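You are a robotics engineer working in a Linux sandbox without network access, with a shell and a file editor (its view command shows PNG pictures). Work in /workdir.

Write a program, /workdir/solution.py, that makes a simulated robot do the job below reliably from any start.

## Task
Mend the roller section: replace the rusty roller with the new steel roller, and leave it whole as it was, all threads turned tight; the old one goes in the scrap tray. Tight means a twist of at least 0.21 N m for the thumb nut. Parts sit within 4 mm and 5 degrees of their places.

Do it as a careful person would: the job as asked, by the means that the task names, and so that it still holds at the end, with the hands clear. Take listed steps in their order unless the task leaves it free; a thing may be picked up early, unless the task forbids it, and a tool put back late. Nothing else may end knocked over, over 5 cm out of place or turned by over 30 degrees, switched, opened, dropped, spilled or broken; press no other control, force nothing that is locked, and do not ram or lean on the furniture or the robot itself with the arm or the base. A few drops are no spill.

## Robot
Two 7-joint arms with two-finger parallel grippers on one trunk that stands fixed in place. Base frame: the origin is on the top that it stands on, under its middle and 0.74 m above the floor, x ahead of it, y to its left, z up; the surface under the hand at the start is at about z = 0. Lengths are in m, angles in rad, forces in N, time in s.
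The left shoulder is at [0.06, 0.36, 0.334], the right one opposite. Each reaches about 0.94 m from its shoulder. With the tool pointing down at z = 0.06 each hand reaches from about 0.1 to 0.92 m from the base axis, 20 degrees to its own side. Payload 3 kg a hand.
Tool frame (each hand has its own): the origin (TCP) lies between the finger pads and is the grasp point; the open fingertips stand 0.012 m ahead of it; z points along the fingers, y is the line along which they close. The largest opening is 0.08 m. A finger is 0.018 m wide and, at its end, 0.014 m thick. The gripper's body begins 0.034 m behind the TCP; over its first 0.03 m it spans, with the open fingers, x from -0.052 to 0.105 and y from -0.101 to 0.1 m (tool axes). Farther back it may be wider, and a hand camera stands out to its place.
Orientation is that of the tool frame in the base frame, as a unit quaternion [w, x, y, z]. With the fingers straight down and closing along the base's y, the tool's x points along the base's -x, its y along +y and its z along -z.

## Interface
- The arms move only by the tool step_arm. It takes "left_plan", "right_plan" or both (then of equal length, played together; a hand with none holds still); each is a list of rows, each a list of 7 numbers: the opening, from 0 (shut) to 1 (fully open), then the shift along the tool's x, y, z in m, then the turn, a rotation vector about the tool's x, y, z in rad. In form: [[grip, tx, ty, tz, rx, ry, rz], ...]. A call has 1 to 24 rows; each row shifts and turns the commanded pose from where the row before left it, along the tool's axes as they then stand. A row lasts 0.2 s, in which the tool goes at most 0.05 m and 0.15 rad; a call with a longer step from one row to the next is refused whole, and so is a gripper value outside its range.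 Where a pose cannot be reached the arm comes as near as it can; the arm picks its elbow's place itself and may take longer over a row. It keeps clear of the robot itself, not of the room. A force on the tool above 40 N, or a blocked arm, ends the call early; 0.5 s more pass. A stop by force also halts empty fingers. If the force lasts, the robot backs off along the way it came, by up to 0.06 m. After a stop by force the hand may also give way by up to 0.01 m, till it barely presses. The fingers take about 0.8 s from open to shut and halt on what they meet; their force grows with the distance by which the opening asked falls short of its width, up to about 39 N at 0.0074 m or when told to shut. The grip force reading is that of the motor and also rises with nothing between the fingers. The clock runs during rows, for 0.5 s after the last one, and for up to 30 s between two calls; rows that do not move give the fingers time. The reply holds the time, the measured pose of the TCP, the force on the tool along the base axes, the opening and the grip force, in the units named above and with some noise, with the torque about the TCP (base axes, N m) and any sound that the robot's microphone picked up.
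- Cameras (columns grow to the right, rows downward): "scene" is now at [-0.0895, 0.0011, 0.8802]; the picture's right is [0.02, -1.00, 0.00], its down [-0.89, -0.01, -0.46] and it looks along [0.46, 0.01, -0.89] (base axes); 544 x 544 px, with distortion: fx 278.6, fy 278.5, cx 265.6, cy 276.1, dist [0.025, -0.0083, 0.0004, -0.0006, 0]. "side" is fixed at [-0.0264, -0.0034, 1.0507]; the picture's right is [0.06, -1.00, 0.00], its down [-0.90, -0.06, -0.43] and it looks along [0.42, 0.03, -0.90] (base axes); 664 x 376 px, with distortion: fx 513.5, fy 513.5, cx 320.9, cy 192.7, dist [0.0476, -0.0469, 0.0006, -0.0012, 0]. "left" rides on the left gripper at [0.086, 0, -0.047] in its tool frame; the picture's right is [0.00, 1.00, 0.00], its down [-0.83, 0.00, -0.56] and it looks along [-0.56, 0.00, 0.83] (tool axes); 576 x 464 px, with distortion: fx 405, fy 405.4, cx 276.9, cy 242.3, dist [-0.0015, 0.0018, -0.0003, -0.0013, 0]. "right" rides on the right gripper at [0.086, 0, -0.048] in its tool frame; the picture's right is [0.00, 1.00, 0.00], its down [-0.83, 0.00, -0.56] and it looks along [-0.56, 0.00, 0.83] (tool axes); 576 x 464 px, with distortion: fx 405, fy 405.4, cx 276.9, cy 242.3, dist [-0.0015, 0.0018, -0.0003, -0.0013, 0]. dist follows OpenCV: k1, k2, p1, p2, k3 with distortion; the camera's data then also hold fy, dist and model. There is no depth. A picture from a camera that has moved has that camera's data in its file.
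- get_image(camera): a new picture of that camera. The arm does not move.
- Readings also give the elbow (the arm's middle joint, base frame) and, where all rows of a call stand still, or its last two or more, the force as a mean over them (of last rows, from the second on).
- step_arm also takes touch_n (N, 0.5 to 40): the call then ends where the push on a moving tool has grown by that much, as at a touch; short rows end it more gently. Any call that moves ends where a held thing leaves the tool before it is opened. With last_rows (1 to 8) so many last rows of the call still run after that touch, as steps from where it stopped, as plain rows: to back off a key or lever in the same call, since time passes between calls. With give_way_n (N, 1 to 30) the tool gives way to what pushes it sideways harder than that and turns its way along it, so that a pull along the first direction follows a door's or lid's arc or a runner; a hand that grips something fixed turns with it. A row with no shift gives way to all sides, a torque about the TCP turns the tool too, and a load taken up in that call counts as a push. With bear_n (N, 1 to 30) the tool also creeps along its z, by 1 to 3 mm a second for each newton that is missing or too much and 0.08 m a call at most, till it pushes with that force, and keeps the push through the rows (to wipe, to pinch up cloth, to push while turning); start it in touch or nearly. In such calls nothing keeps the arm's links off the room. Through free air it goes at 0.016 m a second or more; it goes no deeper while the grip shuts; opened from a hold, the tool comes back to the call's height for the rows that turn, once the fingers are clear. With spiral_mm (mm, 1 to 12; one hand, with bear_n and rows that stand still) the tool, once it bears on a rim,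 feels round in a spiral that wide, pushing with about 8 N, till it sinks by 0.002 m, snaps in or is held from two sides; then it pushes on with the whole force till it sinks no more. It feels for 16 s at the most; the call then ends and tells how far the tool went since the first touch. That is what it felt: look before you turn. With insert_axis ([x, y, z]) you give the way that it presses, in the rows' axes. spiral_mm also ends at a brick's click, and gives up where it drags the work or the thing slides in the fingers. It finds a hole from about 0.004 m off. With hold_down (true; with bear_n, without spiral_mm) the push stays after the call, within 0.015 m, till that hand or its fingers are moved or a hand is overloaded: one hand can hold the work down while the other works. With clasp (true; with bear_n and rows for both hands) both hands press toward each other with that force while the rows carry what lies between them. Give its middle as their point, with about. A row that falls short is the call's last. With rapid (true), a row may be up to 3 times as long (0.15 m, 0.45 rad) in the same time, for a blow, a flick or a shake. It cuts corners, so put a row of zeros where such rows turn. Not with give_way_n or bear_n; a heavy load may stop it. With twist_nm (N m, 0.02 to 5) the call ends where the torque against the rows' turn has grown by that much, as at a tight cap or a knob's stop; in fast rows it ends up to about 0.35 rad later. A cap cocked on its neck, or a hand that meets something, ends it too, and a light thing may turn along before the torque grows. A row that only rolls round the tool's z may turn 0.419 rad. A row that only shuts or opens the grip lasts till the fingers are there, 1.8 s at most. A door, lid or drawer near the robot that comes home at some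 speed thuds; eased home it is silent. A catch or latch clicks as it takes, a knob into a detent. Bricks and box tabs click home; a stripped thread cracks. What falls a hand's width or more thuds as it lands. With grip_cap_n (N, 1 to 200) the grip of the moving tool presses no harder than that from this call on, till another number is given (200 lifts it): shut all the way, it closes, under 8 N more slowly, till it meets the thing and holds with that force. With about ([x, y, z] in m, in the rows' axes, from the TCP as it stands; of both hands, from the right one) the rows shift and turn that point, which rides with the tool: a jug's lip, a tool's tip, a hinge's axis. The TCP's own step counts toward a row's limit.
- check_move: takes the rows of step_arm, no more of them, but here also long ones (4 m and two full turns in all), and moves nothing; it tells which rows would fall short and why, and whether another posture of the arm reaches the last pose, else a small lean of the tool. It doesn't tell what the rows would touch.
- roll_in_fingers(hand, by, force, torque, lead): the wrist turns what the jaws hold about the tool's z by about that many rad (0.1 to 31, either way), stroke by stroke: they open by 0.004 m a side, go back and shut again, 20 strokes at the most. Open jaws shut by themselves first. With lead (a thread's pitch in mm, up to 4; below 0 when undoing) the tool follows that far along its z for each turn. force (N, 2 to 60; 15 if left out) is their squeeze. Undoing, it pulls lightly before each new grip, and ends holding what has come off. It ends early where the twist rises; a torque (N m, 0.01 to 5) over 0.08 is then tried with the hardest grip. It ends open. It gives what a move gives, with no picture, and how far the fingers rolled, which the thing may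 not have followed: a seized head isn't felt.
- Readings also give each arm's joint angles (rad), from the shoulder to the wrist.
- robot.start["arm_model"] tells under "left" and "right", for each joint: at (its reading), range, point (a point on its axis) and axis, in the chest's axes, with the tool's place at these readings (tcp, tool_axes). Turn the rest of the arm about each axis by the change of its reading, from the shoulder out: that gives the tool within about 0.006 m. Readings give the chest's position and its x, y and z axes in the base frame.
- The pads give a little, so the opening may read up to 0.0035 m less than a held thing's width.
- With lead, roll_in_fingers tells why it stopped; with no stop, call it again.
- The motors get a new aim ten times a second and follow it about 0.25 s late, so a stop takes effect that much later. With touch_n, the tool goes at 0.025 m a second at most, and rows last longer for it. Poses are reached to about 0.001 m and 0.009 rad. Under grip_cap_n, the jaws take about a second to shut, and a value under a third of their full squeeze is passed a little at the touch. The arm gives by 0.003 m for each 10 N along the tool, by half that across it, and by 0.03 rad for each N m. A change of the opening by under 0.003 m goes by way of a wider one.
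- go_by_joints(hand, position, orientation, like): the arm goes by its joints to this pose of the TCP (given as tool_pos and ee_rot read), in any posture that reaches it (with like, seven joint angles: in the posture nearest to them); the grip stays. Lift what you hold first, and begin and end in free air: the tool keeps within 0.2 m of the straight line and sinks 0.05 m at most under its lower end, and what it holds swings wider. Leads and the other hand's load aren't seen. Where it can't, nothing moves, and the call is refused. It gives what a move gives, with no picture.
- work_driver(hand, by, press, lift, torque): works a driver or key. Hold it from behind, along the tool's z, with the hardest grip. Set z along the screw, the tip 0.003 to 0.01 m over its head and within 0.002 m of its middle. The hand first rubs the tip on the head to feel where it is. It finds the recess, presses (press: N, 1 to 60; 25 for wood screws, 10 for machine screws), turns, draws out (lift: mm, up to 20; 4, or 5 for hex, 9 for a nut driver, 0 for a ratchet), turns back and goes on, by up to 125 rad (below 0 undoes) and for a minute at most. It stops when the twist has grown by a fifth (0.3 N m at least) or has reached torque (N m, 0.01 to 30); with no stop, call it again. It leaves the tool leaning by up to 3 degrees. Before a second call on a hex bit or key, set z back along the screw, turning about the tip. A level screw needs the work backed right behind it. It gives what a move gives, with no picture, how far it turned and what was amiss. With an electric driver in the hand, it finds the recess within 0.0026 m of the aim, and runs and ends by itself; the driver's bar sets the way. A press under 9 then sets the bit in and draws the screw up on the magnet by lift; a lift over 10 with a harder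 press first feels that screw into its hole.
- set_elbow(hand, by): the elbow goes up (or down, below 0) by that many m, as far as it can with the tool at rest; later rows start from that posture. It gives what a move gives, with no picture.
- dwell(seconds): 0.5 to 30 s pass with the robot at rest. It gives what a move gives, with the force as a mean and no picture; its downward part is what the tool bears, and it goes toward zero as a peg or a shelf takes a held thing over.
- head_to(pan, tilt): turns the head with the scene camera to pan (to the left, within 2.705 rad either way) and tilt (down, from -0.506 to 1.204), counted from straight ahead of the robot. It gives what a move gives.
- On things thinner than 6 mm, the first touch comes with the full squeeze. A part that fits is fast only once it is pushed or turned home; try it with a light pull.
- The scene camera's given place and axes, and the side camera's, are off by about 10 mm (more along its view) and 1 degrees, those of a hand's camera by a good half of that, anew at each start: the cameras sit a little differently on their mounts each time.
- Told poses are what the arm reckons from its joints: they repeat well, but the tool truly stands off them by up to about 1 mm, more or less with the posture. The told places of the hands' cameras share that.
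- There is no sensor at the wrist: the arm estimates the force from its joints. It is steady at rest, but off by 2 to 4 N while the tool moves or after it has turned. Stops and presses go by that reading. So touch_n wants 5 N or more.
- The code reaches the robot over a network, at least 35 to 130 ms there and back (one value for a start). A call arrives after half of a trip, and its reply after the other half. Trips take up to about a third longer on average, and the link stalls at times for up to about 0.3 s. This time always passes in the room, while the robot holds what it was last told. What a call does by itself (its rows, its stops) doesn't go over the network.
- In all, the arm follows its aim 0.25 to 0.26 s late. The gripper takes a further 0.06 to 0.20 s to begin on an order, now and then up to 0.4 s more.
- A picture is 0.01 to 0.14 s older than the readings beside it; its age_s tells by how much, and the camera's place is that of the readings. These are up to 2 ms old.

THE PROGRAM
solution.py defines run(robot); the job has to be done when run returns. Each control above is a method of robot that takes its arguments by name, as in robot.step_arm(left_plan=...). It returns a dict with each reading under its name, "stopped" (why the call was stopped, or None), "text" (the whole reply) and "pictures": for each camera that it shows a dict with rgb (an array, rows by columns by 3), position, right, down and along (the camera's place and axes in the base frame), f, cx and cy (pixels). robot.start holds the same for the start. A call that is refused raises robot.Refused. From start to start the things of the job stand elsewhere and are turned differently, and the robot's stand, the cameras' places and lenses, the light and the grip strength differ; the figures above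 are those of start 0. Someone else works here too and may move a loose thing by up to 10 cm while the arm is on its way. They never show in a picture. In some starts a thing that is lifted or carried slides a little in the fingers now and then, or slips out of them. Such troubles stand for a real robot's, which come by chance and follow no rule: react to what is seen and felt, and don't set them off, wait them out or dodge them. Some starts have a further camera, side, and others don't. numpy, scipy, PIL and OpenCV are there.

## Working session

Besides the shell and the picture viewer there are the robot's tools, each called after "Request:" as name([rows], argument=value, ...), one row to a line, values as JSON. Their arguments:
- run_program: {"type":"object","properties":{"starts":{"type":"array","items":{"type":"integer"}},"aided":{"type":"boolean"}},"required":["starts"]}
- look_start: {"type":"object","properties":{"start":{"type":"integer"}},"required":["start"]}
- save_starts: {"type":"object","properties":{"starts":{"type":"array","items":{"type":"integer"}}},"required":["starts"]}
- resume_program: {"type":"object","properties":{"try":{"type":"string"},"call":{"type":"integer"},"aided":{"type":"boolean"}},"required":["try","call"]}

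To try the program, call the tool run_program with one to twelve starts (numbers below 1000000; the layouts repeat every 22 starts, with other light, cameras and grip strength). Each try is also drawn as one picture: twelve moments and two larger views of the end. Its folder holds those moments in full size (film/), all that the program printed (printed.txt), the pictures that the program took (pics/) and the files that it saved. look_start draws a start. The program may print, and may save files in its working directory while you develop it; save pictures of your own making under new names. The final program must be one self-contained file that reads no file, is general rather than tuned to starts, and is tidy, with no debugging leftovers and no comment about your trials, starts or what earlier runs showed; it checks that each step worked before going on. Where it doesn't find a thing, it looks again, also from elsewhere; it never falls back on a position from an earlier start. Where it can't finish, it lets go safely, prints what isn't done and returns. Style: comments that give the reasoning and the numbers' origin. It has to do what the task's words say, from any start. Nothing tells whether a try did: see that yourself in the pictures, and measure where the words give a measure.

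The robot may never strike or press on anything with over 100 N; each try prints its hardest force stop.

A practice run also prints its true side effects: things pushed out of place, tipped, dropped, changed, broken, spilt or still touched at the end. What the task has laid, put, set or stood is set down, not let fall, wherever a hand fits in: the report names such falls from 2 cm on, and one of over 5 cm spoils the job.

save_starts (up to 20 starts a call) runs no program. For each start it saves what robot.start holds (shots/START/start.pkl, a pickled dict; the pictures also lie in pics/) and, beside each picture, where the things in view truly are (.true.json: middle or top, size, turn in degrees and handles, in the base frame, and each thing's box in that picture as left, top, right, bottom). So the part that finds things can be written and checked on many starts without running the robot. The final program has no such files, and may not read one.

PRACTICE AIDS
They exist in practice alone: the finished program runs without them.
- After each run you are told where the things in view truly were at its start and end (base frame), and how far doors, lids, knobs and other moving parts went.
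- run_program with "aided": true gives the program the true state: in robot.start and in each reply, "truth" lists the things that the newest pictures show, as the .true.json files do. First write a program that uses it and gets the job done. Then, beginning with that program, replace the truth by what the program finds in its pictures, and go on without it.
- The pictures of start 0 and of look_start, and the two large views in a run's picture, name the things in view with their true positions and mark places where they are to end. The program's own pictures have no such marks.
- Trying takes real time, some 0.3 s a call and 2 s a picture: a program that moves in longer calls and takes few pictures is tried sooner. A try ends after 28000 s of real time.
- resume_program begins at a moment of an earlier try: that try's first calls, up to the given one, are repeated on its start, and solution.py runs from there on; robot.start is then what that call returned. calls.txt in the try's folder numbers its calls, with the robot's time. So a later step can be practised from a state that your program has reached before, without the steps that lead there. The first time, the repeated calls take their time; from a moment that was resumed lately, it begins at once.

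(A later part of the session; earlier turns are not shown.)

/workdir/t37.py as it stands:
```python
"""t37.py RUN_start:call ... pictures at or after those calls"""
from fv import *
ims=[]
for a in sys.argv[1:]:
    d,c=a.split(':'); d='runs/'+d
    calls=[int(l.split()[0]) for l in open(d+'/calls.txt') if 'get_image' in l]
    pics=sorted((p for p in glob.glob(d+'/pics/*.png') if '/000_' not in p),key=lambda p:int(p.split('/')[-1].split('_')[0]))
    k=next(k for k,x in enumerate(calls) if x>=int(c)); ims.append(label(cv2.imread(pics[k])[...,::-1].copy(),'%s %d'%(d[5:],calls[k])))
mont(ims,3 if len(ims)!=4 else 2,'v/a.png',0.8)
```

```bash
cd /workdir && cat lg.sh; sed -n '314,336p' runs/041_start259/calls.txt; grep -n "^\[ 3[12][0-9]" runs/041_start259/log.txt | cut -c1-150; echo =====; ./lg.sh 041 246 380 425 190 | head -40; echo ====; ./lg.sh 041 252 392 440 190 | grep -v unreach | head -30; echo ====; ./lg.sh 041 255 232 275 190 | grep -v unreach | head -30; echo; ./lg.sh 041 253 0 999 190 | grep -B4 -A3 "passed its" 
```

```text
#!/bin/bash
# lg.sh run start from to [width]
awk -v a=$3 -v b=$4 '{n=substr($0,2,4)+0} n>=a&&n<=b' /workdir/runs/$1_start$2/log.txt | sed -E 's/ +/ /g; s/the force on the tool changed by as m/touch/; s/0\.([0-9]{3})[0-9]/.\1/g' | cut -c1-${5:-170}
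314 631.9 s get_image
315 632.1 s get_image
316 633.7 s step_arm
317 636.8 s step_arm
318 637.8 s step_arm
319 638.6 s step_arm
320 639.5 s step_arm
321 640.3 s step_arm
322 641.1 s step_arm
323 646.0 s step_arm
324 647.6 s step_arm
325 648.4 s check_move
326 650.2 s step_arm
327 650.3 s get_image
328 650.5 s get_image
329 652.4 s step_arm
330 653.5 s step_arm
331 654.4 s step_arm
332 655.2 s step_arm
333 656.0 s step_arm
334 660.6 s step_arm
335 662.3 s step_arm
336 667.2 s check_move
63:[ 310   622]     unreachable right [ 0.243 -0.101  0.05   0.     0.001  4.741]
64:[ 314   632]    check_hold  new roller True 0.92 [35.  -0.2 -5.9 -0.   4.2 -2.3] ERR [-0.  -0.4 -0.2] -0.7 tilt 1 | 0:70/72 2:59/73 3:70/70 5:41/45
65:[ 315   632]    measure frame 0.83 [ 0.2816 -0.1351  0.0002  0.0009 -0.0005  0.0301] d [-0.1 -0.3  0.1  0.5 -0.3  1.4] ERR [-0.4 -1.1  0.2] -0.3 ti
66:[ 323   646] Trouble: the new roller did not touch down.
67:[ 323   646] recover  right
68:[ 324   648] put_on new roller right
69:[ 327   650]    check_hold  new roller True 0.91 [34.9 -0.2 -6.  -0.   5.4 -3.1] ERR [-0.6 -0.3  0. ] -0.2 tilt 0 | 0:72/73 2:59/73 3:70/70 5:38/45
70:[ 328   650]    measure frame 0.83 [ 0.2814 -0.1348  0.0002  0.0013 -0.0008  0.0299] d [-0.2  0.3  0.   0.4 -0.3 -0.2] ERR [-0.6 -0.8  0.2] -0.3 ti
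=====
[ 381 714] measure keeper 1.00 [ .292 .017 .057 -.000 -.000 .150] d [-0.1 0. 0. 0.1 1. 0.8] ERR [-0.2 0.6 0.2] -0.4 tilt 0 | 0:114/114 2:9/9 4:5/5 6:8/8
[ 381 714] confirm keeper off [-0.2 -0.3 -0.4 -0.4 -1.1]
[ 381 714] put_on keeper right
[ 385 722] measure keeper 1.00 [ .399 -0.325 .006 .025 -0.004 1.3315] d [ 0. -0. 0. 11.7 0.6 -0.1] ERR [-0.5 -0. -0.5] 0.3 tilt 0 | 0:205/206 2:9/9 4:8/8 6:8/8
[ 388 726] measure keeper 0.00 [ .399 -0.325 0.007 .025 -0.004 1.3315] d [0. 0. 0.5 0. 0. 0. ] ERR [-13.5 58. 0. ] -0.7 tilt 0 | 
[ 388 726] Trouble: the keeper is no longer where it was.
[ 388 726] recover right
[ 390 729] put_on keeper right
[ 393 732] measure keeper 0.00 [ .413 -.318 .000 0.025 -.003 1.3233] d [14.4 6.7 -5.6 -0.2 0.5 -8.3] ERR [-2.1 80.6 -6.1] -1.2 tilt 0 | 0:8/200 2:0/9 4:0/8 6:0/8
[ 393 732] best_fit keeper 1.00 [ .415 -.398 .005 -.002 -.005 1.333 ] ERR [-0.2 0.7 -1.3] -0.6 tilt 0
[ 396 740] measure keeper 1.00 [ .415 -.398 0.006 .012 -.006 1.3332] d [ 0. -0.6 0.3 15.2 -1.4 0.2] ERR [-0.2 0.1 -1. ] -0.6 tilt 0 | 0:206/206 2:9/9 4:8/8 6:8/8
[ 399 744] measure keeper 1.00 [ .415 -.398 .006 .013 .001 1.3362] d [-0. 0.5 0.7 0.5 8.8 3. ] ERR [-0.2 0.6 -0.3] -0.4 tilt 0 | 0:184/184 4:19/19
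[ 410 754] grasp keeper [ .417 -.391 .015 -.001 -.008 1.3354] in [-0.007 0. -0.008 -0. 0.002 -0. ] gap .021 F 45.2 q [ 1.5 -1. -2. 2.6 -1.6 0.9 -0.4]
[ 415 764] SAYS right hand out of reach, approached as far as the arm can: row 2 (row 2: joint 1 at its end (1 is at the shoulder); short by 0.023 m and 0.105 rad)
[ 415 764] Trouble: the right arm fell short.
[ 415 764] recover right
[ 416 765] park right
[ 416 765] free_spots keeper [ 0.46 -0.235 1.1292] room 0.115
[ 420 782] stop: touch z .015 F [1.9, -0.4, 2.7] grip .021 44.7
[ 421 783] stop: touch z .015 F [0.4, -0.1, -0.1] grip .021 44.8
====
[ 394 788] check_hold keeper True 0.85 [ -6.5 0.3 -8.5 0. -5.9 3140.8] ERR [ 0. -1. 0.] -0.4 tilt 0 | 0:183/187 4:10/21
[ 395 788] measure frame 0.91 [ .281 .038 .000 -.000 -.000 -.008] d [ 0.1 -0.1 0.4 -0.5 -0.2 0.1] ERR [-0.2 0.5 0.8] -0.5 tilt 0 | 0:0/1 2:19/20 6:39/39 7:16/24 8:32/34 24:23/25 25:10/10 26:
[ 403 798] stop: touch z .079 F [1.0, -2.3, 1.7] grip .021 39.3
[ 404 799] stop: touch z .079 F [0.2, 1.0, -0.4] grip .021 38.5
[ 404 799] seat keeper off [-0.9 0.4 13.3] q [ 0.2 0.8 0.9 2.1 -0.9 0.8 -1.4]
[ 410 810] measure keeper 1.00 [ .281 .153 .071 0. -.000 -.011] d [-0.2 0.6 0.8 -0. 3.4 1.4] ERR [-0.3 0.5 0.7] 0.4 tilt 1 | 0:155/155 4:8/8 6:8/8
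[ 410 810] Trouble: the keeper does not sit in its place.
[ 410 810] recover right
[ 412 812] put_on keeper right
[ 415 815] measure keeper 1.00 [ .281 .153 .071 -.000 .000 -.011] d [-0.2 -0.2 0.2 -0.2 1.1 -0.2] ERR [-0.5 0.3 0.9] 0.3 tilt 1 | 0:155/155 4:8/8 6:8/8
[ 418 818] measure keeper 1.00 [ .281 .153 .071 -.000 -0.004 -.011] d [ 0.3 -0. -0.7 -0.3 -4.6 -0.2] ERR [-0.2 0.3 0.2] 0.3 tilt 1 | 0:184/184 4:17/17
[ 432 831] grasp keeper [ .289 .153 .079 0. 0. -0.008 ] in [-0.007 0. -0.008 -0. -0.004 -0. ] gap .021 F 38.7 q [ 0.5 0.6 0.6 2.1 -0.6 0.6 1.6]
[ 437 837] check_hold keeper True 0.94 [-7.6 0.4 -8.5 -0.1 -0.8 -4.4] ERR [-0.1 0.6 -1. ] -0.6 tilt 0 | 0:182/186 4:17/21
[ 438 837] measure frame 0.94 [ 0.281 .038 .000 -.000 .000 -.008] d [-0.8 -0.2 -0.2 0.5 0.7 0.2] ERR [-1. 0.3 0.5] -0.5 tilt 0 | 6:47/47 8:49/49 12:14/23 14:17/18 24:24/25 25:10/10 26:69/70
====
[ 234 489] measure keeper 0.98 [0.356 .183 .057 .000 .002 .036] d [ 1.1 0.3 -1.1 0.3 -4.1 0.5] ERR [-1. -0.3 0.7] 0.1 tilt 0 | 0:184/184 4:12/13
[ 248 501] grasp keeper [ .363 .184 .066 .003 -.004 0.036 ] in [-0.007 0. -0.008 0. 0.003 -0. ] gap .021 F 45.5 q [ 0.4 0.8 0.7 1.9 -0.7 0.7 1.5]
[ 250 504] Trouble: the keeper is not in the fingers.
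[ 250 504] recover right
[ 252 506] take_off keeper right
[ 255 509] measure keeper 1.00 [ .356 .184 0.007 -0. -0. 0.037 ] d [-0. 0.3 0. -0. -0. 1. ] ERR [ -0.8 0.6 -50. ] -0.9 tilt 0 | 0:25/25
[ 258 512] measure keeper 1.00 [ .356 .184 0.007 -0. -0. 0.037 ] d [ 0. -0.1 -0. 0. 0. -0.1] ERR [ -0.8 0.5 -50. ] -0.9 tilt 0 | 0:10/10
[ 258 512] drag keeper right
[ 258 512] ways_out keeper 3 [[0.068, 0.073, 0.0], [-0.102, -0.11, 0.0]]
[ 271 546] measure keeper 0.00 [ .356 .184 0.007 -0. -0. 0.037 ] d [0. 0. 0. 0. 0. 0.] ERR [ -0.8 0.5 -50. ] -0.9 tilt 0 | 
[ 271 546] best_fit keeper 1.00 [ .356 .184 0.057 .000 -.000 .048] ERR [-0.1 0.6 0. ] -0.2 tilt 0
[ 274 559] measure keeper 0.95 [.357 .184 .056 0.002 .002 .048] d [ 0.2 -0.2 -0.1 1.1 2.9 0.7] ERR [ 0.1 0.5 -0.1] -0.2 tilt 0 | 0:184/184 4:10/13

[ 255 536] grasp keeper [ .328 -0.031 .064 .003 .002 -.112] in [-0.007 0. -0.008 -0. 0.002 -0. ] gap .021 F 35.1 q [ 0.4 0.4 0.5 2.4 -0.5 0.4 1.2]
[ 258 539] check_hold keeper True 0.94 [-5.9 -0.4 -7.8 0.1 3.2 -0.9] ERR [ 0.4 -0.6 -0.2] -0.5 tilt 0 | 0:183/186 4:18/22
[ 258 539] park left
[ 258 539] free_spots keeper [ 0.37 0.245 -.505] room 0.058
[ 262 556] stop: the force on the tool passed its limi z .014 F [-1.3, -2.3, -2.1] grip .021 34.8
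[ 263 557] stop: touch z .014 F [0.7, 0.9, -1.0] grip .021 35.8
[ 268 565] measure keeper 1.00 [ .369 .245 .006 -.004 .000 -.504] d [-0.8 -0.2 -0. -7. -1. 2.1] ERR [-0.4 -0.6 -0.7] 0.1 tilt 0 | 0:201/201 2:8/8 4:8/8 6:8/8
[ 268 565] scrap rusty roller left
```

```bash
cd /workdir && python3 t37.py 041_start254:68 041_start259:314 041_start259:315 041_start252:408 041_start255:236 041_start255:252
```

```text
(no output)
```

View /workdir/v/a.png

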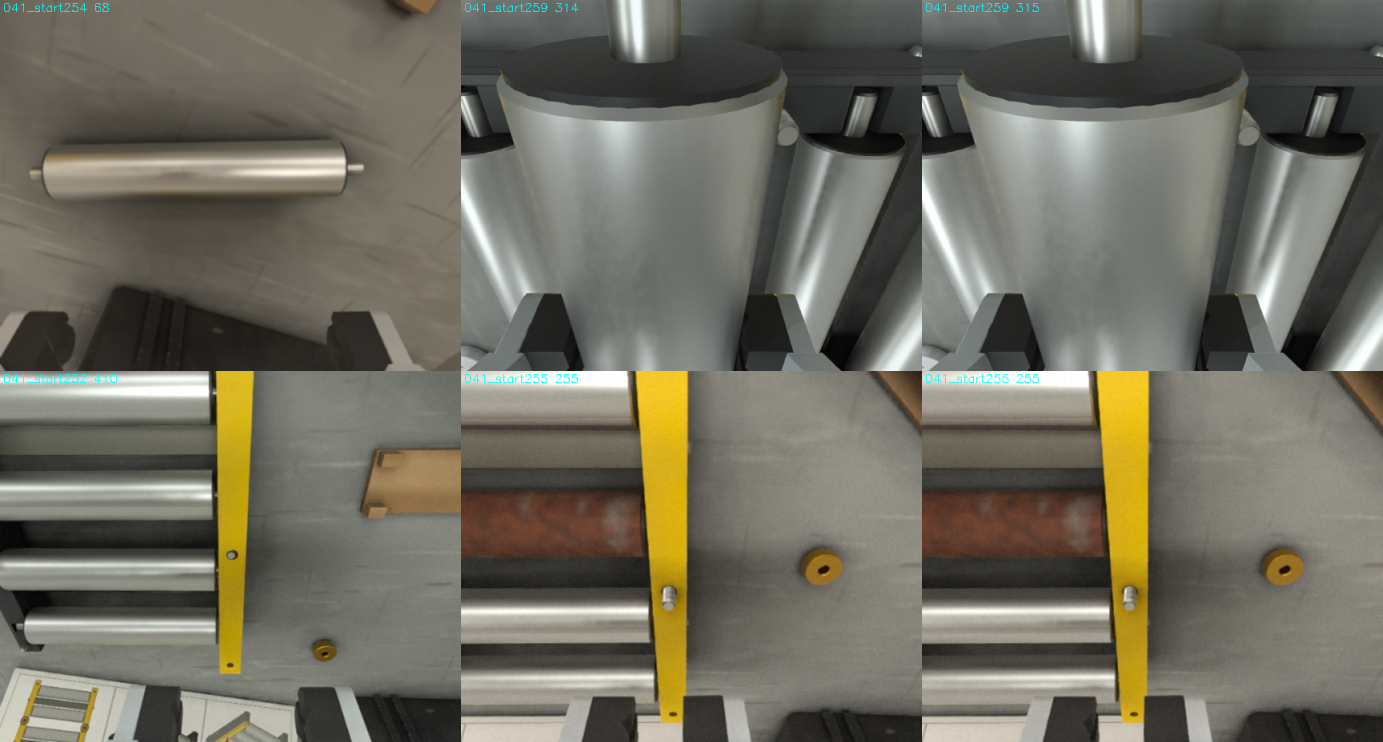

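```bash
cd /workdir; ls; wc -l src/*; cat mk.sh; cat dbg.py
```

```text
__pycache__
dbg.py
e1.py
e10.py
e2.py
e3.py
e4.py
e5.py
e6.py
e7.py
e8.py
e9.py
ed.py
ex1.py
ex10.py
ex11.py
ex12.py
ex13.py
ex14.py
ex15.py
ex2.py
ex3.py
ex4.py
ex5.py
ex6.py
ex7.py
ex8.py
ex9.py
exc.py
fv.py
kin.py
lay.py
lg.sh
lib0.py
lib1.py
lib2.py
mk.sh
mont.py
off.py
pics
prep.py
res.py
runs
shots
show.py
solution.py
src
src_old
src_v1
src_v2
src_v3
src_v4
src_v5
start0
stress.py
t1.py
t10.py
t11.py
t12.py
t13.py
t14.py
t15.py
t16.py
t17.py
t18.py
t19.py
t2.py
t20.py
t21.py
t22.py
t23.py
t24.py
t25.py
t26.py
t27.py
t28.py
t29.py
t3.py
t30.py
t31.py
t32.py
t33.py
t34.py
t35.py
t36.py
t37.py
t38.py
t39.py
t4.py
t40.py
t41.py
t42.py
t5.py
t6.py
t7.py
t8.py
t9.py
tl.py
v
vt.py
x1.py
   82 src/a_geom.py
  126 src/b_model.py
  270 src/c_vision.py
  208 src/d_arm.py
  101 src/e_things.py
  802 src/f_job.py
 1589 total
#!/bin/bash
cd /workdir; cat src/*.py $@ > solution.py; python3 -m py_compile solution.py && python3 -m pyflakes solution.py 2>/dev/null | grep -v redefinition; wc -l solution.py

# ================= development shim (not part of the final program) =================
import builtins, pickle, time, traceback, inspect
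_LOG=open('log.txt','w',buffering=1)
np.set_printoptions(precision=4,suppress=True,linewidth=200)
_S=dict(call=0,t=0,truth=[],depth=0,shot=None,fits=[],job=None)
class _Abort(BaseException): pass
_LIMIT=dict(troubles=6,t=2600,step=600)
def print(*a,**k):
    builtins.print('[%4d %5.0f]'%(_S['call'],_S['t'])+' '*_S['depth'],*a,file=_LOG,**k)
    if str(a[0]).startswith('Trouble'): _S['n']=_S.get('n',0)+1
class _Proxy:
    def __init__(s,r): s._r=r; s.start=r.start; s.Refused=r.Refused
    def __getattr__(s,n):
        f=getattr(s._r,n)
        def g(**k):
            if _S.get('n',0)>=_LIMIT['troubles'] or _S['t']>_LIMIT['t'] or _S['t']-_S.get('t0',0)>_LIMIT['step']: raise _Abort()
            _S['call']+=1
            try: rep=f(**k)
            except s.Refused as e:
                print('REFUSED',n,str(e)[:200]); raise
            _S['t']=rep.get('t',_S['t'])
            if n=='get_image': _S['truth']=rep.get('truth',[]); _S['shot']=(_S['call'],k['camera'])
            if n=='roll_in_fingers': print('  roll',k['by'].__round__(1),rep['fingers rolled'],rep['strokes'],(rep['stopped'] or '')[:60],'z %.4f'%rep[k['hand']+'_tool_pos'][2])
            if n=='step_arm':
                side='left' if 'left_plan' in k else 'right'; _S['rep']=(side,rep)
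                if rep['stopped']: print('  stop:',rep['stopped'].split(':',1)[-1][:38],'z %.4f'%rep[side+'_tool_pos'][2],'F',rep[side+'_wrist_force'],'grip',rep[side+'_finger_gap'],rep[side+'_finger_force'])
            for l in rep.get('text','').split('\n'):
                if 'sound' in l or 'heard' in l or (n=='step_arm' and ('short' in l or 'reach' in l)): print('  SAYS',l[:160])
            return rep
        return g
_NAMES={'new roller':'steel roller','keeper':'yellow keeper bar','frame':'roller section frame'}
def _err(name,pose):
    T=[t for t in _S['truth'] if t['name']==_NAMES.get(name,name) and 'centre' in t]
    if not T: return ''
    t=min(T,key=lambda t:np.linalg.norm(np.array(t['centre'])-pose[:3])); c=np.array(t['centre'])*([1,1,0] if name=='frame' else 1)
    dy=0 if name=='thumb nut' else np.degrees(wrap(pose[5]-np.radians(t['yaw']+(90 if name in('frame','keeper') else 0)),np.pi))
    return 'ERR %s %.1f tilt %s'%(((pose[:3]-c)*1000).round(1),dy,t['tilt'])
_fit=fit
def fit(views,parts,pose,slack,mount=None,mount_slack=None,reaches=REACHES):
    tr=[]; out=_fit(views,parts,pose,slack,mount,mount_slack,reaches,tr)
    per=''
    if tr and len(views)==1:
        w,m=tr[0][4],tr[0][5]; per=' '.join('%d:%d/%d'%(i,(abs(m[w==i])<1.5).sum(),(w==i).sum()) for i in np.unique(w))
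    if out[2]>=_S.get('best',0): _S['per']=per; _S['best']=out[2]
    job=_S['job']; names=[i for i,t in enumerate(job.things) if t.parts is parts]
    _S['fits'].append(dict(by=inspect.stack(0)[2].function,shot=_S['shot'],thing=names,guess=np.array(pose),slack=np.array(slack),out=out,truth=_S['truth'],mount=job.arm.mount if job.arm else None,side=job.arm.side if job.arm else None,
        gap=job.arm.gap if job.arm else None,poses=[t.pose for t in job.things],held=job.things.index(job.held) if job.held else None,in_hand=job.in_hand,in_camera=job.arm.in_camera if job.arm else None,idle=getattr(job,'idle',())))
    return out
def _wrap(name,after=None,quiet=False):
    f=getattr(Job,name)
    def g(self,*a,**k):
        lab=' '.join(getattr(x,'name',getattr(x,'side','')) for x in a).strip()
        if not quiet: print(name,lab,self.arm.side if self.arm else '-')
        if name in('survey','take_off','scrap','put_on'): _S['t0']=_S['t']
        _S['depth']+=1; _S['best']=0
        try: r=f(self,*a,**k)
        finally: _S['depth']-=1
        if after and not (name=='measure' and inspect.stack(0)[1].function in ('best_fit','<listcomp>')): print(' '+name,lab,after(self,r,*a))
        return r
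    g.__name__=name; setattr(Job,name,g)
for _n in ('survey','take_off','scrap','put_on','unscrew','screw_on','draw_out','overview','recover','park','turn_over','drag'): _wrap(_n)
_wrap('ways_out',lambda s,r,t:'%d %s'%(len(r),np.round(r[:2],3).tolist()),True)
_wrap('best_fit',lambda s,r,v,t,*a:'%.2f %s %s'%(r[0],r[1],_err(t.name,r[1]) if r[0] else ''),True)
_wrap('measure',lambda s,r,v,t,g:'%.2f %s d %s %s | %s'%(r[0],r[1],((r[1]-g)*1000).round(1),_err(t.name,r[1]),_S['per'][:70]),True)
_wrap('calibrate',lambda s,r,a:'share %.2f mount %s frame %s %s'%(_S['fits'][-1]['out'][2],a.mount,s.frame.pose,_err('frame',s.frame.pose)),True)
_wrap('check_hold',lambda s,r:'%s %s %.2f %s %s | %s'%(s.held.name,r,_S['best'],(s.in_hand*1000).round(1),_err(s.held.name,compose(s.arm.pose,s.in_hand)),_S['per']),True)
_wrap('head_matches',lambda s,r,v,t:' ; '.join('%s %s'%(p[[0,1,5]].round(2),_err(t.name,p)) for p in r[:2]),True)
_wrap('grasp',lambda s,r,t,*h:'%s in %s gap %.4f F %s q %s'%(s.arm.pose,s.in_hand.round(3),s.arm.gap,_S['rep'][1][s.arm.side+'_finger_force'],s.arm.joints.round(1)),True)
_wrap('free_spots',lambda s,r,t:'%s room %.3f'%(r[0][[0,1,5]],s.room(r[0][None,:3])[0]) if r else 'none',True)
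_wrap('seat',lambda s,r,t:'off %s q %s'%((compose(inverse(compose(s.frame.pose,t.seat)),t.pose)[:3]*1000).round(1),s.arm.joints.round(1)),True)
_wrap('confirm',lambda s,r,t:'off %s'%((compose(inverse(compose(s.frame.pose,t.seat)),t.pose)[:5]*1000).round(1)),True)
_go=Arm.feel
def _feel2(self,pose,force,step=0.004):
    if force==10: print('  wary leg',self.side,pose.round(2))
    return _go(self,pose,force,step)
Arm.feel=_feel2
_reaches=Arm.reaches
def _reaches2(self,way):
    r=_reaches(self,way)
    if not r: print('  unreachable',self.side,way[-1].round(3))
    return r
Arm.reaches=_reaches2
_init=Job.__init__
def _init2(self,robot): _S['job']=self; _init(self,robot)
Job.__init__=_init2
_run=run
def run(robot):
    t0=time.process_time()
    try: _run(_Proxy(robot))
    except _Abort: print('Not done: ABORT')
    except Exception: print(traceback.format_exc()); builtins.print('CRASH')
    print('END cpu %.0f'%(time.process_time()-t0))
    pickle.dump(_S['fits'],open('fits.pkl','wb'))
    L=open('log.txt').read().split('\n')
    builtins.print('\n'.join(l[:110] for l in L if 'Trouble' in l and 'forced' not in l or 'Not done' in l or 'END' in l)[-700:])
```

```bash
cd /workdir; cat src/a_geom.py src/b_model.py
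```

```text
import contextlib
import copy
import itertools

import cv2
import numpy as np
from scipy.spatial import ConvexHull, cKDTree
from scipy.spatial.transform import Rotation

UP = np.array([0.0, 0.0, 1.0])
FLAT = np.array([1.0, 1.0, 0.0])


def first_of(pair):
    return pair[0]


def turn(vector):
    return Rotation.from_rotvec(vector).as_matrix()


def about_z(angle):
    return turn(UP * angle)


def wrap(angle, period=2 * np.pi):
    return (angle + period / 2) % period - period / 2


def all_round(count):
    """So many evenly spaced angles, the small ones first."""
    return np.array(sorted(wrap(np.arange(count) * 2 * np.pi / count), key=abs))


def heading(yaw):
    return np.array([np.cos(yaw), np.sin(yaw), 0.0])


def rotation(pose):
    """A pose is [x, y, z, roll, pitch, yaw]; a long thing lies along its own x."""
    return Rotation.from_euler('xyz', pose[3:]).as_matrix()


def pose_of(place, axes):
    return np.r_[place, Rotation.from_matrix(axes).as_euler('xyz')]


def point(pose, local):
    return pose[:3] + np.asarray(local, float) @ rotation(pose).T


def compose(outer, inner):
    return pose_of(point(outer, inner[:3]), rotation(outer) @ rotation(inner))


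def inverse(pose):
    return pose_of(-pose[:3] @ rotation(pose), rotation(pose).T)


def level(place, yaw):
    return np.r_[place, 0.0, 0.0, yaw]


def moved(pose, shift):
    return np.r_[pose[:3] + shift, pose[3:]]


def at_height(pose, z):
    return moved(pose, (z - pose[2]) * UP)


def overturned(pose):
    return np.cos(pose[3]) < 0


def on_edge(pose):
    return abs(np.sin(pose[3])) > 0.7


def apart(a, b):
    return np.hypot(a[..., 0] - b[..., 0], a[..., 1] - b[..., 1])


# The parts' sizes in m, from fitting these outlines to close pictures of them.
KEEPER = np.array([0.300, 0.0219, 0.014])
PIN_U, PIN_TOP, PIN_HOLE, STUD_HOLE = 0.136, 0.061, 0.00345, 0.0047
NUT_RADIUS, NUT_HEIGHT, WHEEL, COLLAR, BORE = 0.0147, 0.015, 0.010, 0.008, 0.00435
ROLLER_RADIUS, BODY, CAP_RADIUS, CAP_END, STUB_RADIUS, STUB_END = 0.020, 0.099, 0.019, 0.101, 0.005, 0.118
TRAY = np.array([0.290, 0.120, 0.040])
RAIL = np.array([0.300, 0.022, 0.050])
RAIL_V, AXLE_Z, KEEPER_Z, FRAME_TOP, NUT_Z, STUD_TOP = 0.114, 0.045, 0.057, 0.065, 0.072, 0.078
PITCH, THREAD = 0.00125, 6.1 * 2 * np.pi  # a nut's travel for each turn, and its turn from loose to tight
SLOTS = (-0.1125, -0.0375, 0.0375, 0.1125)
STUDS = np.array([[0, -RAIL_V, 0], [0, RAIL_V, 0]])
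BENCH = np.array([0.35, 0.0, 0.0])  # the middle of the bench that both arms reach


class Part:
    """A convex piece of a thing. Its outline is looked for in the named colour channels, from afar in the first.

    sign is +1 where the inside is higher in them, -1 where lower, 0 if either.
    A part with no channel only hides others; one that is not solid hides nothing.
    """

    def __init__(self, corners, channels='', sign=0, solid=True):
        self.corners, self.channels, self.sign = corners, channels.split(), sign
        self.planes = np.unique(ConvexHull(corners).equations.round(7), axis=0) if solid else None

    def rim(self, view, pose):
        """Points along its outline, clockwise in the picture."""
        corners = point(pose, self.corners)
        pixels, ahead = view.project(corners)
        if ahead.sum() < 3:
            return corners[:0]
        hull = cv2.convexHull(pixels[ahead].astype(np.float32), clockwise=False, returnPoints=False)[:, 0]
        return corners[ahead][np.r_[hull, hull[0]]]


class Sleeve(Part):
    """One border of the half of a roller's body that faces the camera.

    Borders 0 and 2 are the long edges; 1 and 3 are the arcs where the body meets the dark end caps.
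    """

    def __init__(self, middle, axis, border, channels):
        body = rings(middle, axis, [(-BODY, ROLLER_RADIUS), (BODY, ROLLER_RADIUS)])
        super().__init__(body, channels, border % 2, solid=border == 0)
        self.middle, self.axis, self.border = middle, axis, border

    def rim(self, view, pose):
        _, y, z = np.roll(point(inverse(pose), view.eye) - self.middle, -self.axis)
        spread = np.arccos(min(ROLLER_RADIUS / np.hypot(y, z), 1))
        sense, run = (1 if self.border < 2 else -1), np.linspace(-1, 1, 17)
        along, across, radius = (BODY + 0.001, 0.9 * run, CAP_RADIUS) if self.border % 2 else (BODY * run, -1, ROLLER_RADIUS)
        angle = np.arctan2(z, y) + sense * spread * across + 0 * run
        local = np.c_[sense * along + 0 * run, radius * np.cos(angle), radius * np.sin(angle)]
        places = point(pose, np.roll(local, self.axis, axis=1) + self.middle)
        return places[view.project(places)[1]]


def box(middle, size):
    # Corners every 15 mm or so, for a long box may reach behind a hand camera.
    along = np.linspace(-0.5, 0.5, 2 + int(size[0] / 0.015))
    return np.array(list(itertools.product(along, (-0.5, 0.5), (-0.5, 0.5)))) * size + middle


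def rings(middle, axis, profile):
    """Corners of a round piece; profile lists (place along the axis, radius)."""
    angle = np.linspace(0, 2 * np.pi, 40, endpoint=False)
    ring = np.c_[np.zeros(40), np.cos(angle), np.sin(angle)]
    return np.roll(np.vstack([ring * r + [s, 0, 0] for s, r in profile]), axis, axis=1) + middle


def disc(middle, at, radius, channels, sign):
    return Part(rings(middle, 2, [(at, radius)]), channels, sign, solid=False)


def keeper_parts(middle=np.zeros(3)):
    holes = ((-PIN_U, PIN_HOLE), (0, STUD_HOLE), (PIN_U, PIN_HOLE))
    return [Part(box(middle, KEEPER), 'yellow', 1)] + [
        disc(middle + [u, 0, 0], face * KEEPER[2] / 2, radius, 'yellow', -1)
        for u, radius in holes for face in (-1, 1)]


def nut_parts(middle=np.zeros(3)):
    """The knurled wheel, the collar under it, and both mouths of the bore."""
    r, top = NUT_RADIUS, NUT_HEIGHT / 2
    low = top - WHEEL
    wheel = Part(rings(middle, 2, [(low, r - 0.0005), (low + 0.0007, r), (top - 0.0009, r), (top, r - 0.0005)]), 'yellow')
    # The bore begins 0.8 mm in, under a countersink, and must not be hidden by the face round it.
    mouth = top - 0.0008
    wheel.planes = Part(rings(middle, 2, [(low, r), (mouth, r)])).planes
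    collar = Part(rings(middle, 2, [(-mouth, COLLAR), (low, COLLAR)]))
    return [wheel, collar] + [disc(middle, face * mouth, BORE, 'light', -1) for face in (1, -1)]


def roller_parts(middle=np.zeros(3), axis=0, channels='light red'):
    stub = np.array([(CAP_END, STUB_RADIUS), (STUB_END - 0.001, STUB_RADIUS), (STUB_END, STUB_RADIUS - 0.001)])
    return ([Sleeve(middle, axis, border, channels) for border in range(4)]
            + [Part(rings(middle, axis, stub * [end, 1]), 'light red') for end in (1, -1)])


def tray_parts():
    corner = rings(np.zeros(3), 2, [(-TRAY[2] / 2, 0.014), (TRAY[2] / 2, 0.014)])
    walls = [box([0, side * (TRAY[1] / 2 - 0.002), 0], [TRAY[0] - 0.028, 0.004, TRAY[2]]) for side in (-1, 1)]
    walls += [box([side * (TRAY[0] / 2 - 0.002), 0, 0], [0.004, TRAY[1] - 0.028, TRAY[2]]) for side in (-1, 1)]
    return [Part(corner + np.sign(corner) * (TRAY / 2 - 0.014) * FLAT, 'red', 1, solid=False), *map(Part, walls)]


def bare_frame_parts(slots):
    """The frame with its keepers off, and with rollers in these slots."""
    parts = [part for u in slots for part in roller_parts(np.array([u, 0, AXLE_Z]), 1)]
    for stud in STUDS:
        # A stud's foot mirrors the dark rail, and a rail's inner edges lie in shadow: both are left out.
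        shaft = Part(rings(stud, 2, [(0.064, 0.004), (STUD_TOP - 0.001, 0.004), (STUD_TOP, 0.003)]), 'light yellow')
        shadow = Part(box(stud * (1 - RAIL[1] / 2 / RAIL_V) + RAIL[2] / 2 * UP, [RAIL[0], 0.003, RAIL[2] + 0.003]))
        parts += [shaft, disc(stud, STUD_TOP, 0.003, 'light', 0), Part(box(stud + RAIL[2] / 2 * UP, RAIL), 'light red'), shadow]
        parts += [Part(rings(stud + [u, 0, 0], 2, [(RAIL[2], 0.003), (PIN_TOP, 0.003)])) for u in (-PIN_U, PIN_U)]
    return parts


def whole_frame_parts():
    """The frame as it is found. Its yellow and brass parts have the sharpest outlines."""
    parts = [Part(rings([u, 0, AXLE_Z], 1, [(-0.1025, 0.0205), (0.1025, 0.0205)])) for u in SLOTS]
    for stud in STUDS:
        parts += keeper_parts(stud + KEEPER_Z * UP) + nut_parts(stud + NUT_Z * UP)
        parts.append(disc(stud, STUD_TOP, 0.003, 'light', 1))
    return parts
```

```bash
cd /workdir; cat src/c_vision.py
```

```text
REACHES = (30, 20, 12, 8, 5, 3, 2.5, 2)  # how many pixels from the outline an edge is looked for, round by round


class View:
    """One picture and the camera that took it."""

    def __init__(self, picture, mount, hidden_by=()):
        u, _, v = np.linalg.svd(np.array([picture['right'], picture['down'], picture['along']]).T)
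        self.told_axes, self.told_eye = u @ v, np.array(picture['position'], float)
        self.told = pose_of(self.told_eye, self.told_axes)
        self.focal = np.array([picture['f'], picture.get('fy', picture['f'])])
        self.centre = np.array([picture['cx'], picture['cy']])
        self.dist = picture.get('dist', np.zeros(5))
        self.size = np.array(picture['rgb'].shape[1::-1])
        self.hidden_by = list(hidden_by)
        self.set_mount(mount)
        rgb = self.rgb = picture['rgb'].astype(np.float32)
        red, green, blue = cv2.split(cv2.GaussianBlur(rgb, (0, 0), 0.8))
        self.channels = {'light': (red + green + blue) / 3,
                         'yellow': (red + green) / 2 - blue,
                         'red': red - green}

    def set_mount(self, mount):
        """mount: the camera's true shift and turn from its told place, in its own axes."""
        self.eye = self.told_eye + self.told_axes @ mount[:3]
        self.axes = self.told_axes @ turn(mount[3:])

    def within(self, pose):
        """The same view, reckoned in the axes of that pose."""
        view, back = copy.copy(self), inverse(pose)
        view.eye, view.axes = point(back, self.eye), rotation(back) @ self.axes
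        view.hidden_by = [(parts, compose(back, theirs)) for parts, theirs in self.hidden_by]
        return view

    def project(self, points):
        """Pixels of the points, and which of them lie in front of the lens."""
        local = (points - self.eye) @ self.axes
        x, y = (local[:, :2] / np.maximum(local[:, 2:], 1e-4)).T
        r2 = np.minimum(x * x + y * y, 3.0)
        k1, k2, p1, p2, k3 = self.dist
        radial = 1 + r2 * (k1 + r2 * (k2 + r2 * k3))
        bent = np.c_[x * radial + 2 * p1 * x * y + p2 * (r2 + 2 * x * x),
                     y * radial + 2 * p2 * x * y + p1 * (r2 + 2 * y * y)]
        return bent * self.focal + self.centre, (x * x + y * y < 25) & (local[:, 2] > 0.005)

    def place_at(self, places, z):
        """The places at that height which show at the same pixels."""
        return self.eye + (places - self.eye) * (z - self.eye[2]) / (places[..., 2:] - self.eye[2])

    def inside(self, pixels, border=3):
        return ((pixels > border) & (pixels < self.size - 1 - border)).all(axis=1)

    def covered(self, places):
        """Which places lie behind something else."""
        found = np.zeros(len(places), bool)
        for parts, pose in self.hidden_by:
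            found |= hidden(self.eye, places, parts, pose)
        return found

    def sample(self, image, pixels):
        pixels = pixels.astype(np.float32)
        return cv2.remap(image, pixels[..., 0], pixels[..., 1], cv2.INTER_LINEAR, borderMode=cv2.BORDER_REPLICATE)

    def from_above(self, middle, half, cell):
        """The level square about middle as a camera at the same place, looking straight down, would see it."""
        count = int(round(half / cell))
        steps = np.arange(-count, count + 1) * cell
        x, y = np.meshgrid(steps, -steps)
        places = np.c_[x.ravel(), y.ravel(), 0 * x.ravel()] + middle
        pixels, ahead = self.project(places)
        shown = ahead & self.inside(pixels)
        shown[shown] = ~self.covered(places[shown])
        blur = 0.3 * cell * self.focal[0] / np.linalg.norm(middle - self.eye)
        picture = dict(rgb=self.sample(cv2.GaussianBlur(self.rgb, (0, 0), blur), pixels.reshape(*x.shape, 2)),
                       position=self.eye, right=[1, 0, 0], down=[0, -1, 0], along=[0, 0, -1],
                       f=(self.eye[2] - middle[2]) / cell,
                       cx=count + (self.eye[0] - middle[0]) / cell, cy=count - (self.eye[1] - middle[1]) / cell)
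        above = View(picture, np.zeros(6))
        above.places, above.shown = places.reshape(*x.shape, 3), shown.reshape(x.shape)
        return above


def hidden(eye, points, parts, pose):
    """Which points have a solid part between them and the eye."""
    axes = rotation(pose)
    eye, rays = (eye - pose[:3]) @ axes, (points - eye) @ axes
    found = np.zeros(len(points), bool)
    for part in parts:
        if part.planes is not None:
            # Shrunk by 0.4 mm, so that a part does not hide its own outline.
            gap = part.planes[:, :3] @ eye + part.planes[:, 3] + 0.0004
            slope = rays @ part.planes[:, :3].T
            cut = -gap / np.where(slope == 0, 1e-12, slope)
            enter = np.where(slope < 0, cut, 0).max(axis=1)
            found |= enter < np.minimum(np.where(slope >= 0, cut, 1).min(axis=1), 1)
    return found


def outline(view, parts, pose, spacing=5.0, whole=False):
    """Points on the parts' visible outlines: place, pixel, outward normal in the picture, part."""
    rows = []
    for index, part in enumerate(parts):
        rim = part.rim(view, pose) if part.channels else []
        if len(rim) < 2:
            continue
        side = np.diff(view.project(rim)[0], axis=0)
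        length = np.hypot(*side.T) + 1e-9
        ends = np.cumsum(length)
        count = max(int(ends[-1] / spacing), 8)
        at = (np.arange(count) + 0.5) * ends[-1] / count
        k = np.searchsorted(ends, at)
        share = ((at - ends[k]) / length[k] + 1)[:, None]
        # Evenly spaced in the picture means evenly spaced in inverse depth.
        near, far = (1 / ((rim[i] - view.eye) @ view.axes[:, 2:]) for i in (k, k + 1))
        share = share * far / (share * far + (1 - share) * near)
        places = rim[k] + share * (rim[k + 1] - rim[k])
        rows.append(np.c_[places, side[k, 1] / length[k], -side[k, 0] / length[k], np.full(count, index)])
    rows = np.vstack(rows) if rows else np.zeros((0, 6))
    pixels = view.project(rows[:, :3])[0]
    rows, pixels = rows[view.inside(pixels) | whole], pixels[view.inside(pixels) | whole]
    keep = ~hidden(view.eye, rows[:, :3], parts, pose) & ~view.covered(rows[:, :3])
    return rows[keep, :3], pixels[keep], rows[keep, 3:5], rows[keep, 5].astype(int)


def edge_offsets(view, parts, pixels, normals, which, reach):
    """How far out along each normal the nearest sharp step lies, in pixels (nan: none)."""
    steps = np.arange(-reach - 4, reach + 4.01, 0.5)
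    offsets = np.full(len(pixels), np.nan)
    tangents = normals[:, ::-1] * [1, -1]
    for index in np.unique(which):
        part, rows = parts[index], which == index
        line = pixels[rows, None] + steps[:, None] * normals[rows, None]
        profile = np.array([sum(view.sample(view.channels[name], line + k * tangents[rows, None]) for k in (-1.5, 0, 1.5)) / 3
                            for name in part.channels])
        fall = (profile[..., :-4] - profile[..., 4:]) / 2
        # Shading and highlights on steel change smoothly: take off the slope 2.5 px to either side.
        sharp = fall[..., 5:-5] - (fall[..., :-10] + fall[..., 10:]) / 2
        fall, at = fall[..., 5:-5], steps[7:-7]
        sign = part.sign or np.sign(fall)
        strength = np.minimum(sign * fall, 2 * sign * sharp).max(axis=0)
        score = np.sqrt(np.maximum(strength, 0)) * np.exp(-0.5 * (at / reach) ** 2)
        peak = (strength[:, 1:-1] >= strength[:, :-2]) & (strength[:, 1:-1] > strength[:, 2:])
        best = np.argmax(score[:, 1:-1] * peak, axis=1) + 1
        n = np.arange(len(best))
        a, b, c = (strength[n, best + k] for k in (-1, 0, 1))
        fine = 0.25 * (a - c) / np.minimum(a - 2 * b + c, -1e-6)
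        offsets[rows] = np.where(peak[n, best - 1] & (b > 1.5), at[best] + fine, np.nan)
    return offsets


def fit(views, parts, pose, slack, mount=None, mount_slack=None, reaches=REACHES, trace=None):
    """Move the pose (and the camera's mount, if given) till the outlines lie on the pictures' edges.

    slack: how far each number may be expected to stray from its first value.
    Returns the pose, the mount and the share of the outline that lies within 1.5 px of an edge.
    Short outlines count for more in it: a long edge alone would fit many a thing.
    """
    first = np.r_[pose, np.zeros(6) if mount is None else mount]
    stiffness = 1 / np.r_[slack, np.zeros(6) if mount is None else mount_slack].clip(1e-7) ** 2
    state, share = first.copy(), 0.0
    for reach in reaches:
        pose, slopes, misses, worths = state[:6], [], [], []
        hinges = np.c_[rotation(pose)[:, 0], heading(pose[5] + np.pi / 2), UP]
        for view in views:
            if mount is not None:
                view.set_mount(state[6:])
            places, pixels, normals, which = outline(view, parts, pose)
            misses.append(edge_offsets(view, parts, pixels, normals, which, reach))
            worths.append(1 / np.sqrt(np.bincount(which)[which]))
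            local = (places - view.eye) @ view.axes
            pull = normals * view.focal / local[:, 2:]
            pull = np.c_[pull, -(pull * local[:, :2]).sum(axis=1) / local[:, 2]]
            world = pull @ view.axes.T
            slopes.append(np.c_[world, np.cross(places - pose[:3], world) @ hinges, -pull, -np.cross(local, pull)])
            if trace is not None and reach == reaches[-1]:
                trace.append((view, places, pixels, normals, which, misses[-1]))
        slope, miss, worth = np.vstack(slopes), np.concatenate(misses), np.concatenate(worths)
        found = np.isfinite(miss)
        if found.sum() < 8:
            return first[:6], first[6:], 0.0
        slope, miss, step = slope[found], miss[found], np.zeros(12)
        for width in reach * np.array([1, 0.6, 0.4, 0.3, 0.3]):
            # Neighbouring points err together, so each counts as if good to 2 px only.
            weight = 0.25 / (1 + ((miss - slope @ step) / width) ** 2) ** 2
            step = np.linalg.solve((slope.T * weight) @ slope + np.diag(stiffness),
                                   slope.T @ (weight * miss) + stiffness * (first - state))
        state += step
        share = worth[found] @ (abs(miss - slope @ step) < 1.5) / worth.sum()
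    return state[:6], state[6:], share


def refine(view, parts, guess, slack):
    """The best of several fits: (share, pose). A long reach mends a poor guess, but may lose a good one."""
    best = 0.0, guess
    for skip in (4, 2, 0):
        pose, _, share = fit([view], parts, guess, slack, reaches=REACHES[skip:])
        best = max(best, (share, pose), key=first_of)
        if share > 0.9:
            break
    return best


def search(view, parts, middle, half, yaws, cell, count=12):
    """The level poses about middle at which the outline best matches the picture's edges: (score, pose)."""
    reach = int(max(np.hypot(*part.corners[:, :2].T).max() for part in parts) * 1.3 / cell) + 4
    rise = np.median([part.corners[:, 2].mean() for part in parts if part.channels]) * UP
    above = view.from_above(middle + rise, half + reach * cell, cell)
    shown = cv2.erode(above.shown.astype(np.uint8), np.ones((5, 5)))
    edges = {}
    for name, image in above.channels.items():
        slope = (cv2.Sobel(image, cv2.CV_32F, 1, 0) + 1j * cv2.Sobel(image, cv2.CV_32F, 0, 1)) / 8
        # Steps of over some 4 grey levels a cell count alike; the bench's streaks are weaker.
        edges[name] = -slope / (abs(slope) + 4) * shown
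    centre = above.project((middle + rise)[None])[0][0]
    best, best_yaw = np.full(shown.shape, -1.0), np.zeros(shown.shape)
    for yaw in yaws:
        _, pixels, normals, which = outline(above, parts, level(middle, yaw), 1.0, whole=True)
        columns, rows = np.clip(np.round(pixels - centre).astype(int) + reach, 0, 2 * reach).T
        kernels = {}
        for index in np.unique(which):
            part, chosen = parts[index], which == index
            normal = normals[chosen] @ [1, 1j]
            kernel = kernels.setdefault((part.channels[0], part.sign == 0), np.zeros((2 * reach + 1,) * 2, complex))
            # Doubling the angles makes a step count alike in either sense.
            np.add.at(kernel, (rows[chosen], columns[chosen]), part.sign * normal if part.sign else normal ** 2)
        score = 0
        for (channel, either), kernel in kernels.items():
            edge = edges[channel] ** 2 / (abs(edges[channel]) + 1e-6) if either else edges[channel]
            for half_of in (np.real, np.imag):
                score += cv2.filter2D(half_of(edge).astype(np.float32), -1, half_of(kernel).astype(np.float32) / len(which))
        best_yaw[score > best] = yaw
        best = np.maximum(best, score)
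    best, best_yaw, places = (a[reach:-reach, reach:-reach] for a in (best.astype(np.float32), best_yaw, above.places))
    peaks = np.argwhere(best == cv2.dilate(best, np.ones((7, 7))))
    peaks = peaks[np.argsort(-best[tuple(peaks.T)])[:count]]
    return [(best[r, c], level(places[r, c] - rise, best_yaw[r, c])) for r, c in peaks]


def colour(view, places):
    """Median hue (degrees), saturation and brightness of the picture at these places."""
    pixels, ahead = view.project(places)
    pixels = pixels[ahead & view.inside(pixels)]
    if not len(pixels):
        return np.full(3, np.nan)
    rgb = np.median(view.sample(view.rgb, pixels[None]), axis=1, keepdims=True)
    hue, saturation, brightness = cv2.cvtColor(rgb.astype(np.float32), cv2.COLOR_RGB2HSV)[0, 0]
    return np.array([wrap(hue, 360), saturation, brightness])


def large_patches(mask, cells):
    _, patch, stats, _ = cv2.connectedComponentsWithStats(mask.astype(np.uint8))
    return mask & (stats[patch, cv2.CC_STAT_AREA] > cells)


def not_bench(view):
    """A 5 mm grid of places, and at which of them the head camera sees anything but bare bench."""
    above = view.from_above(BENCH, 0.8, 0.005)
    light = above.channels['light'] + 10
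    shade = np.log(cv2.GaussianBlur(light, (0, 0), 0.7))
    slope = np.hypot(cv2.Sobel(shade, cv2.CV_32F, 1, 0), cv2.Sobel(shade, cv2.CV_32F, 0, 1)) / 8
    tint = np.dstack([above.channels[name] / light for name in ('yellow', 'red')])
    # Most of what lies near the middle is bench. The limits are about twice its streaks and shading.
    near = np.linalg.norm(above.places - BENCH, axis=2) < 0.45
    tint -= np.median(tint[near], axis=0)
    odd = (slope > 0.035) | (np.linalg.norm(tint, axis=2) > 0.1) | (abs(shade - np.median(shade[near])) > 0.35) | ~above.shown
    # The safety goggles are clear but for their blue strap, and reach up to 0.1 m beyond it.
    strap = large_patches(tint[..., 0] < -0.23, 6)
    odd |= cv2.distanceTransform(np.uint8(~strap), cv2.DIST_L2, 5) < 0.1 / 0.005
    return above.places, large_patches(odd, 12)
```

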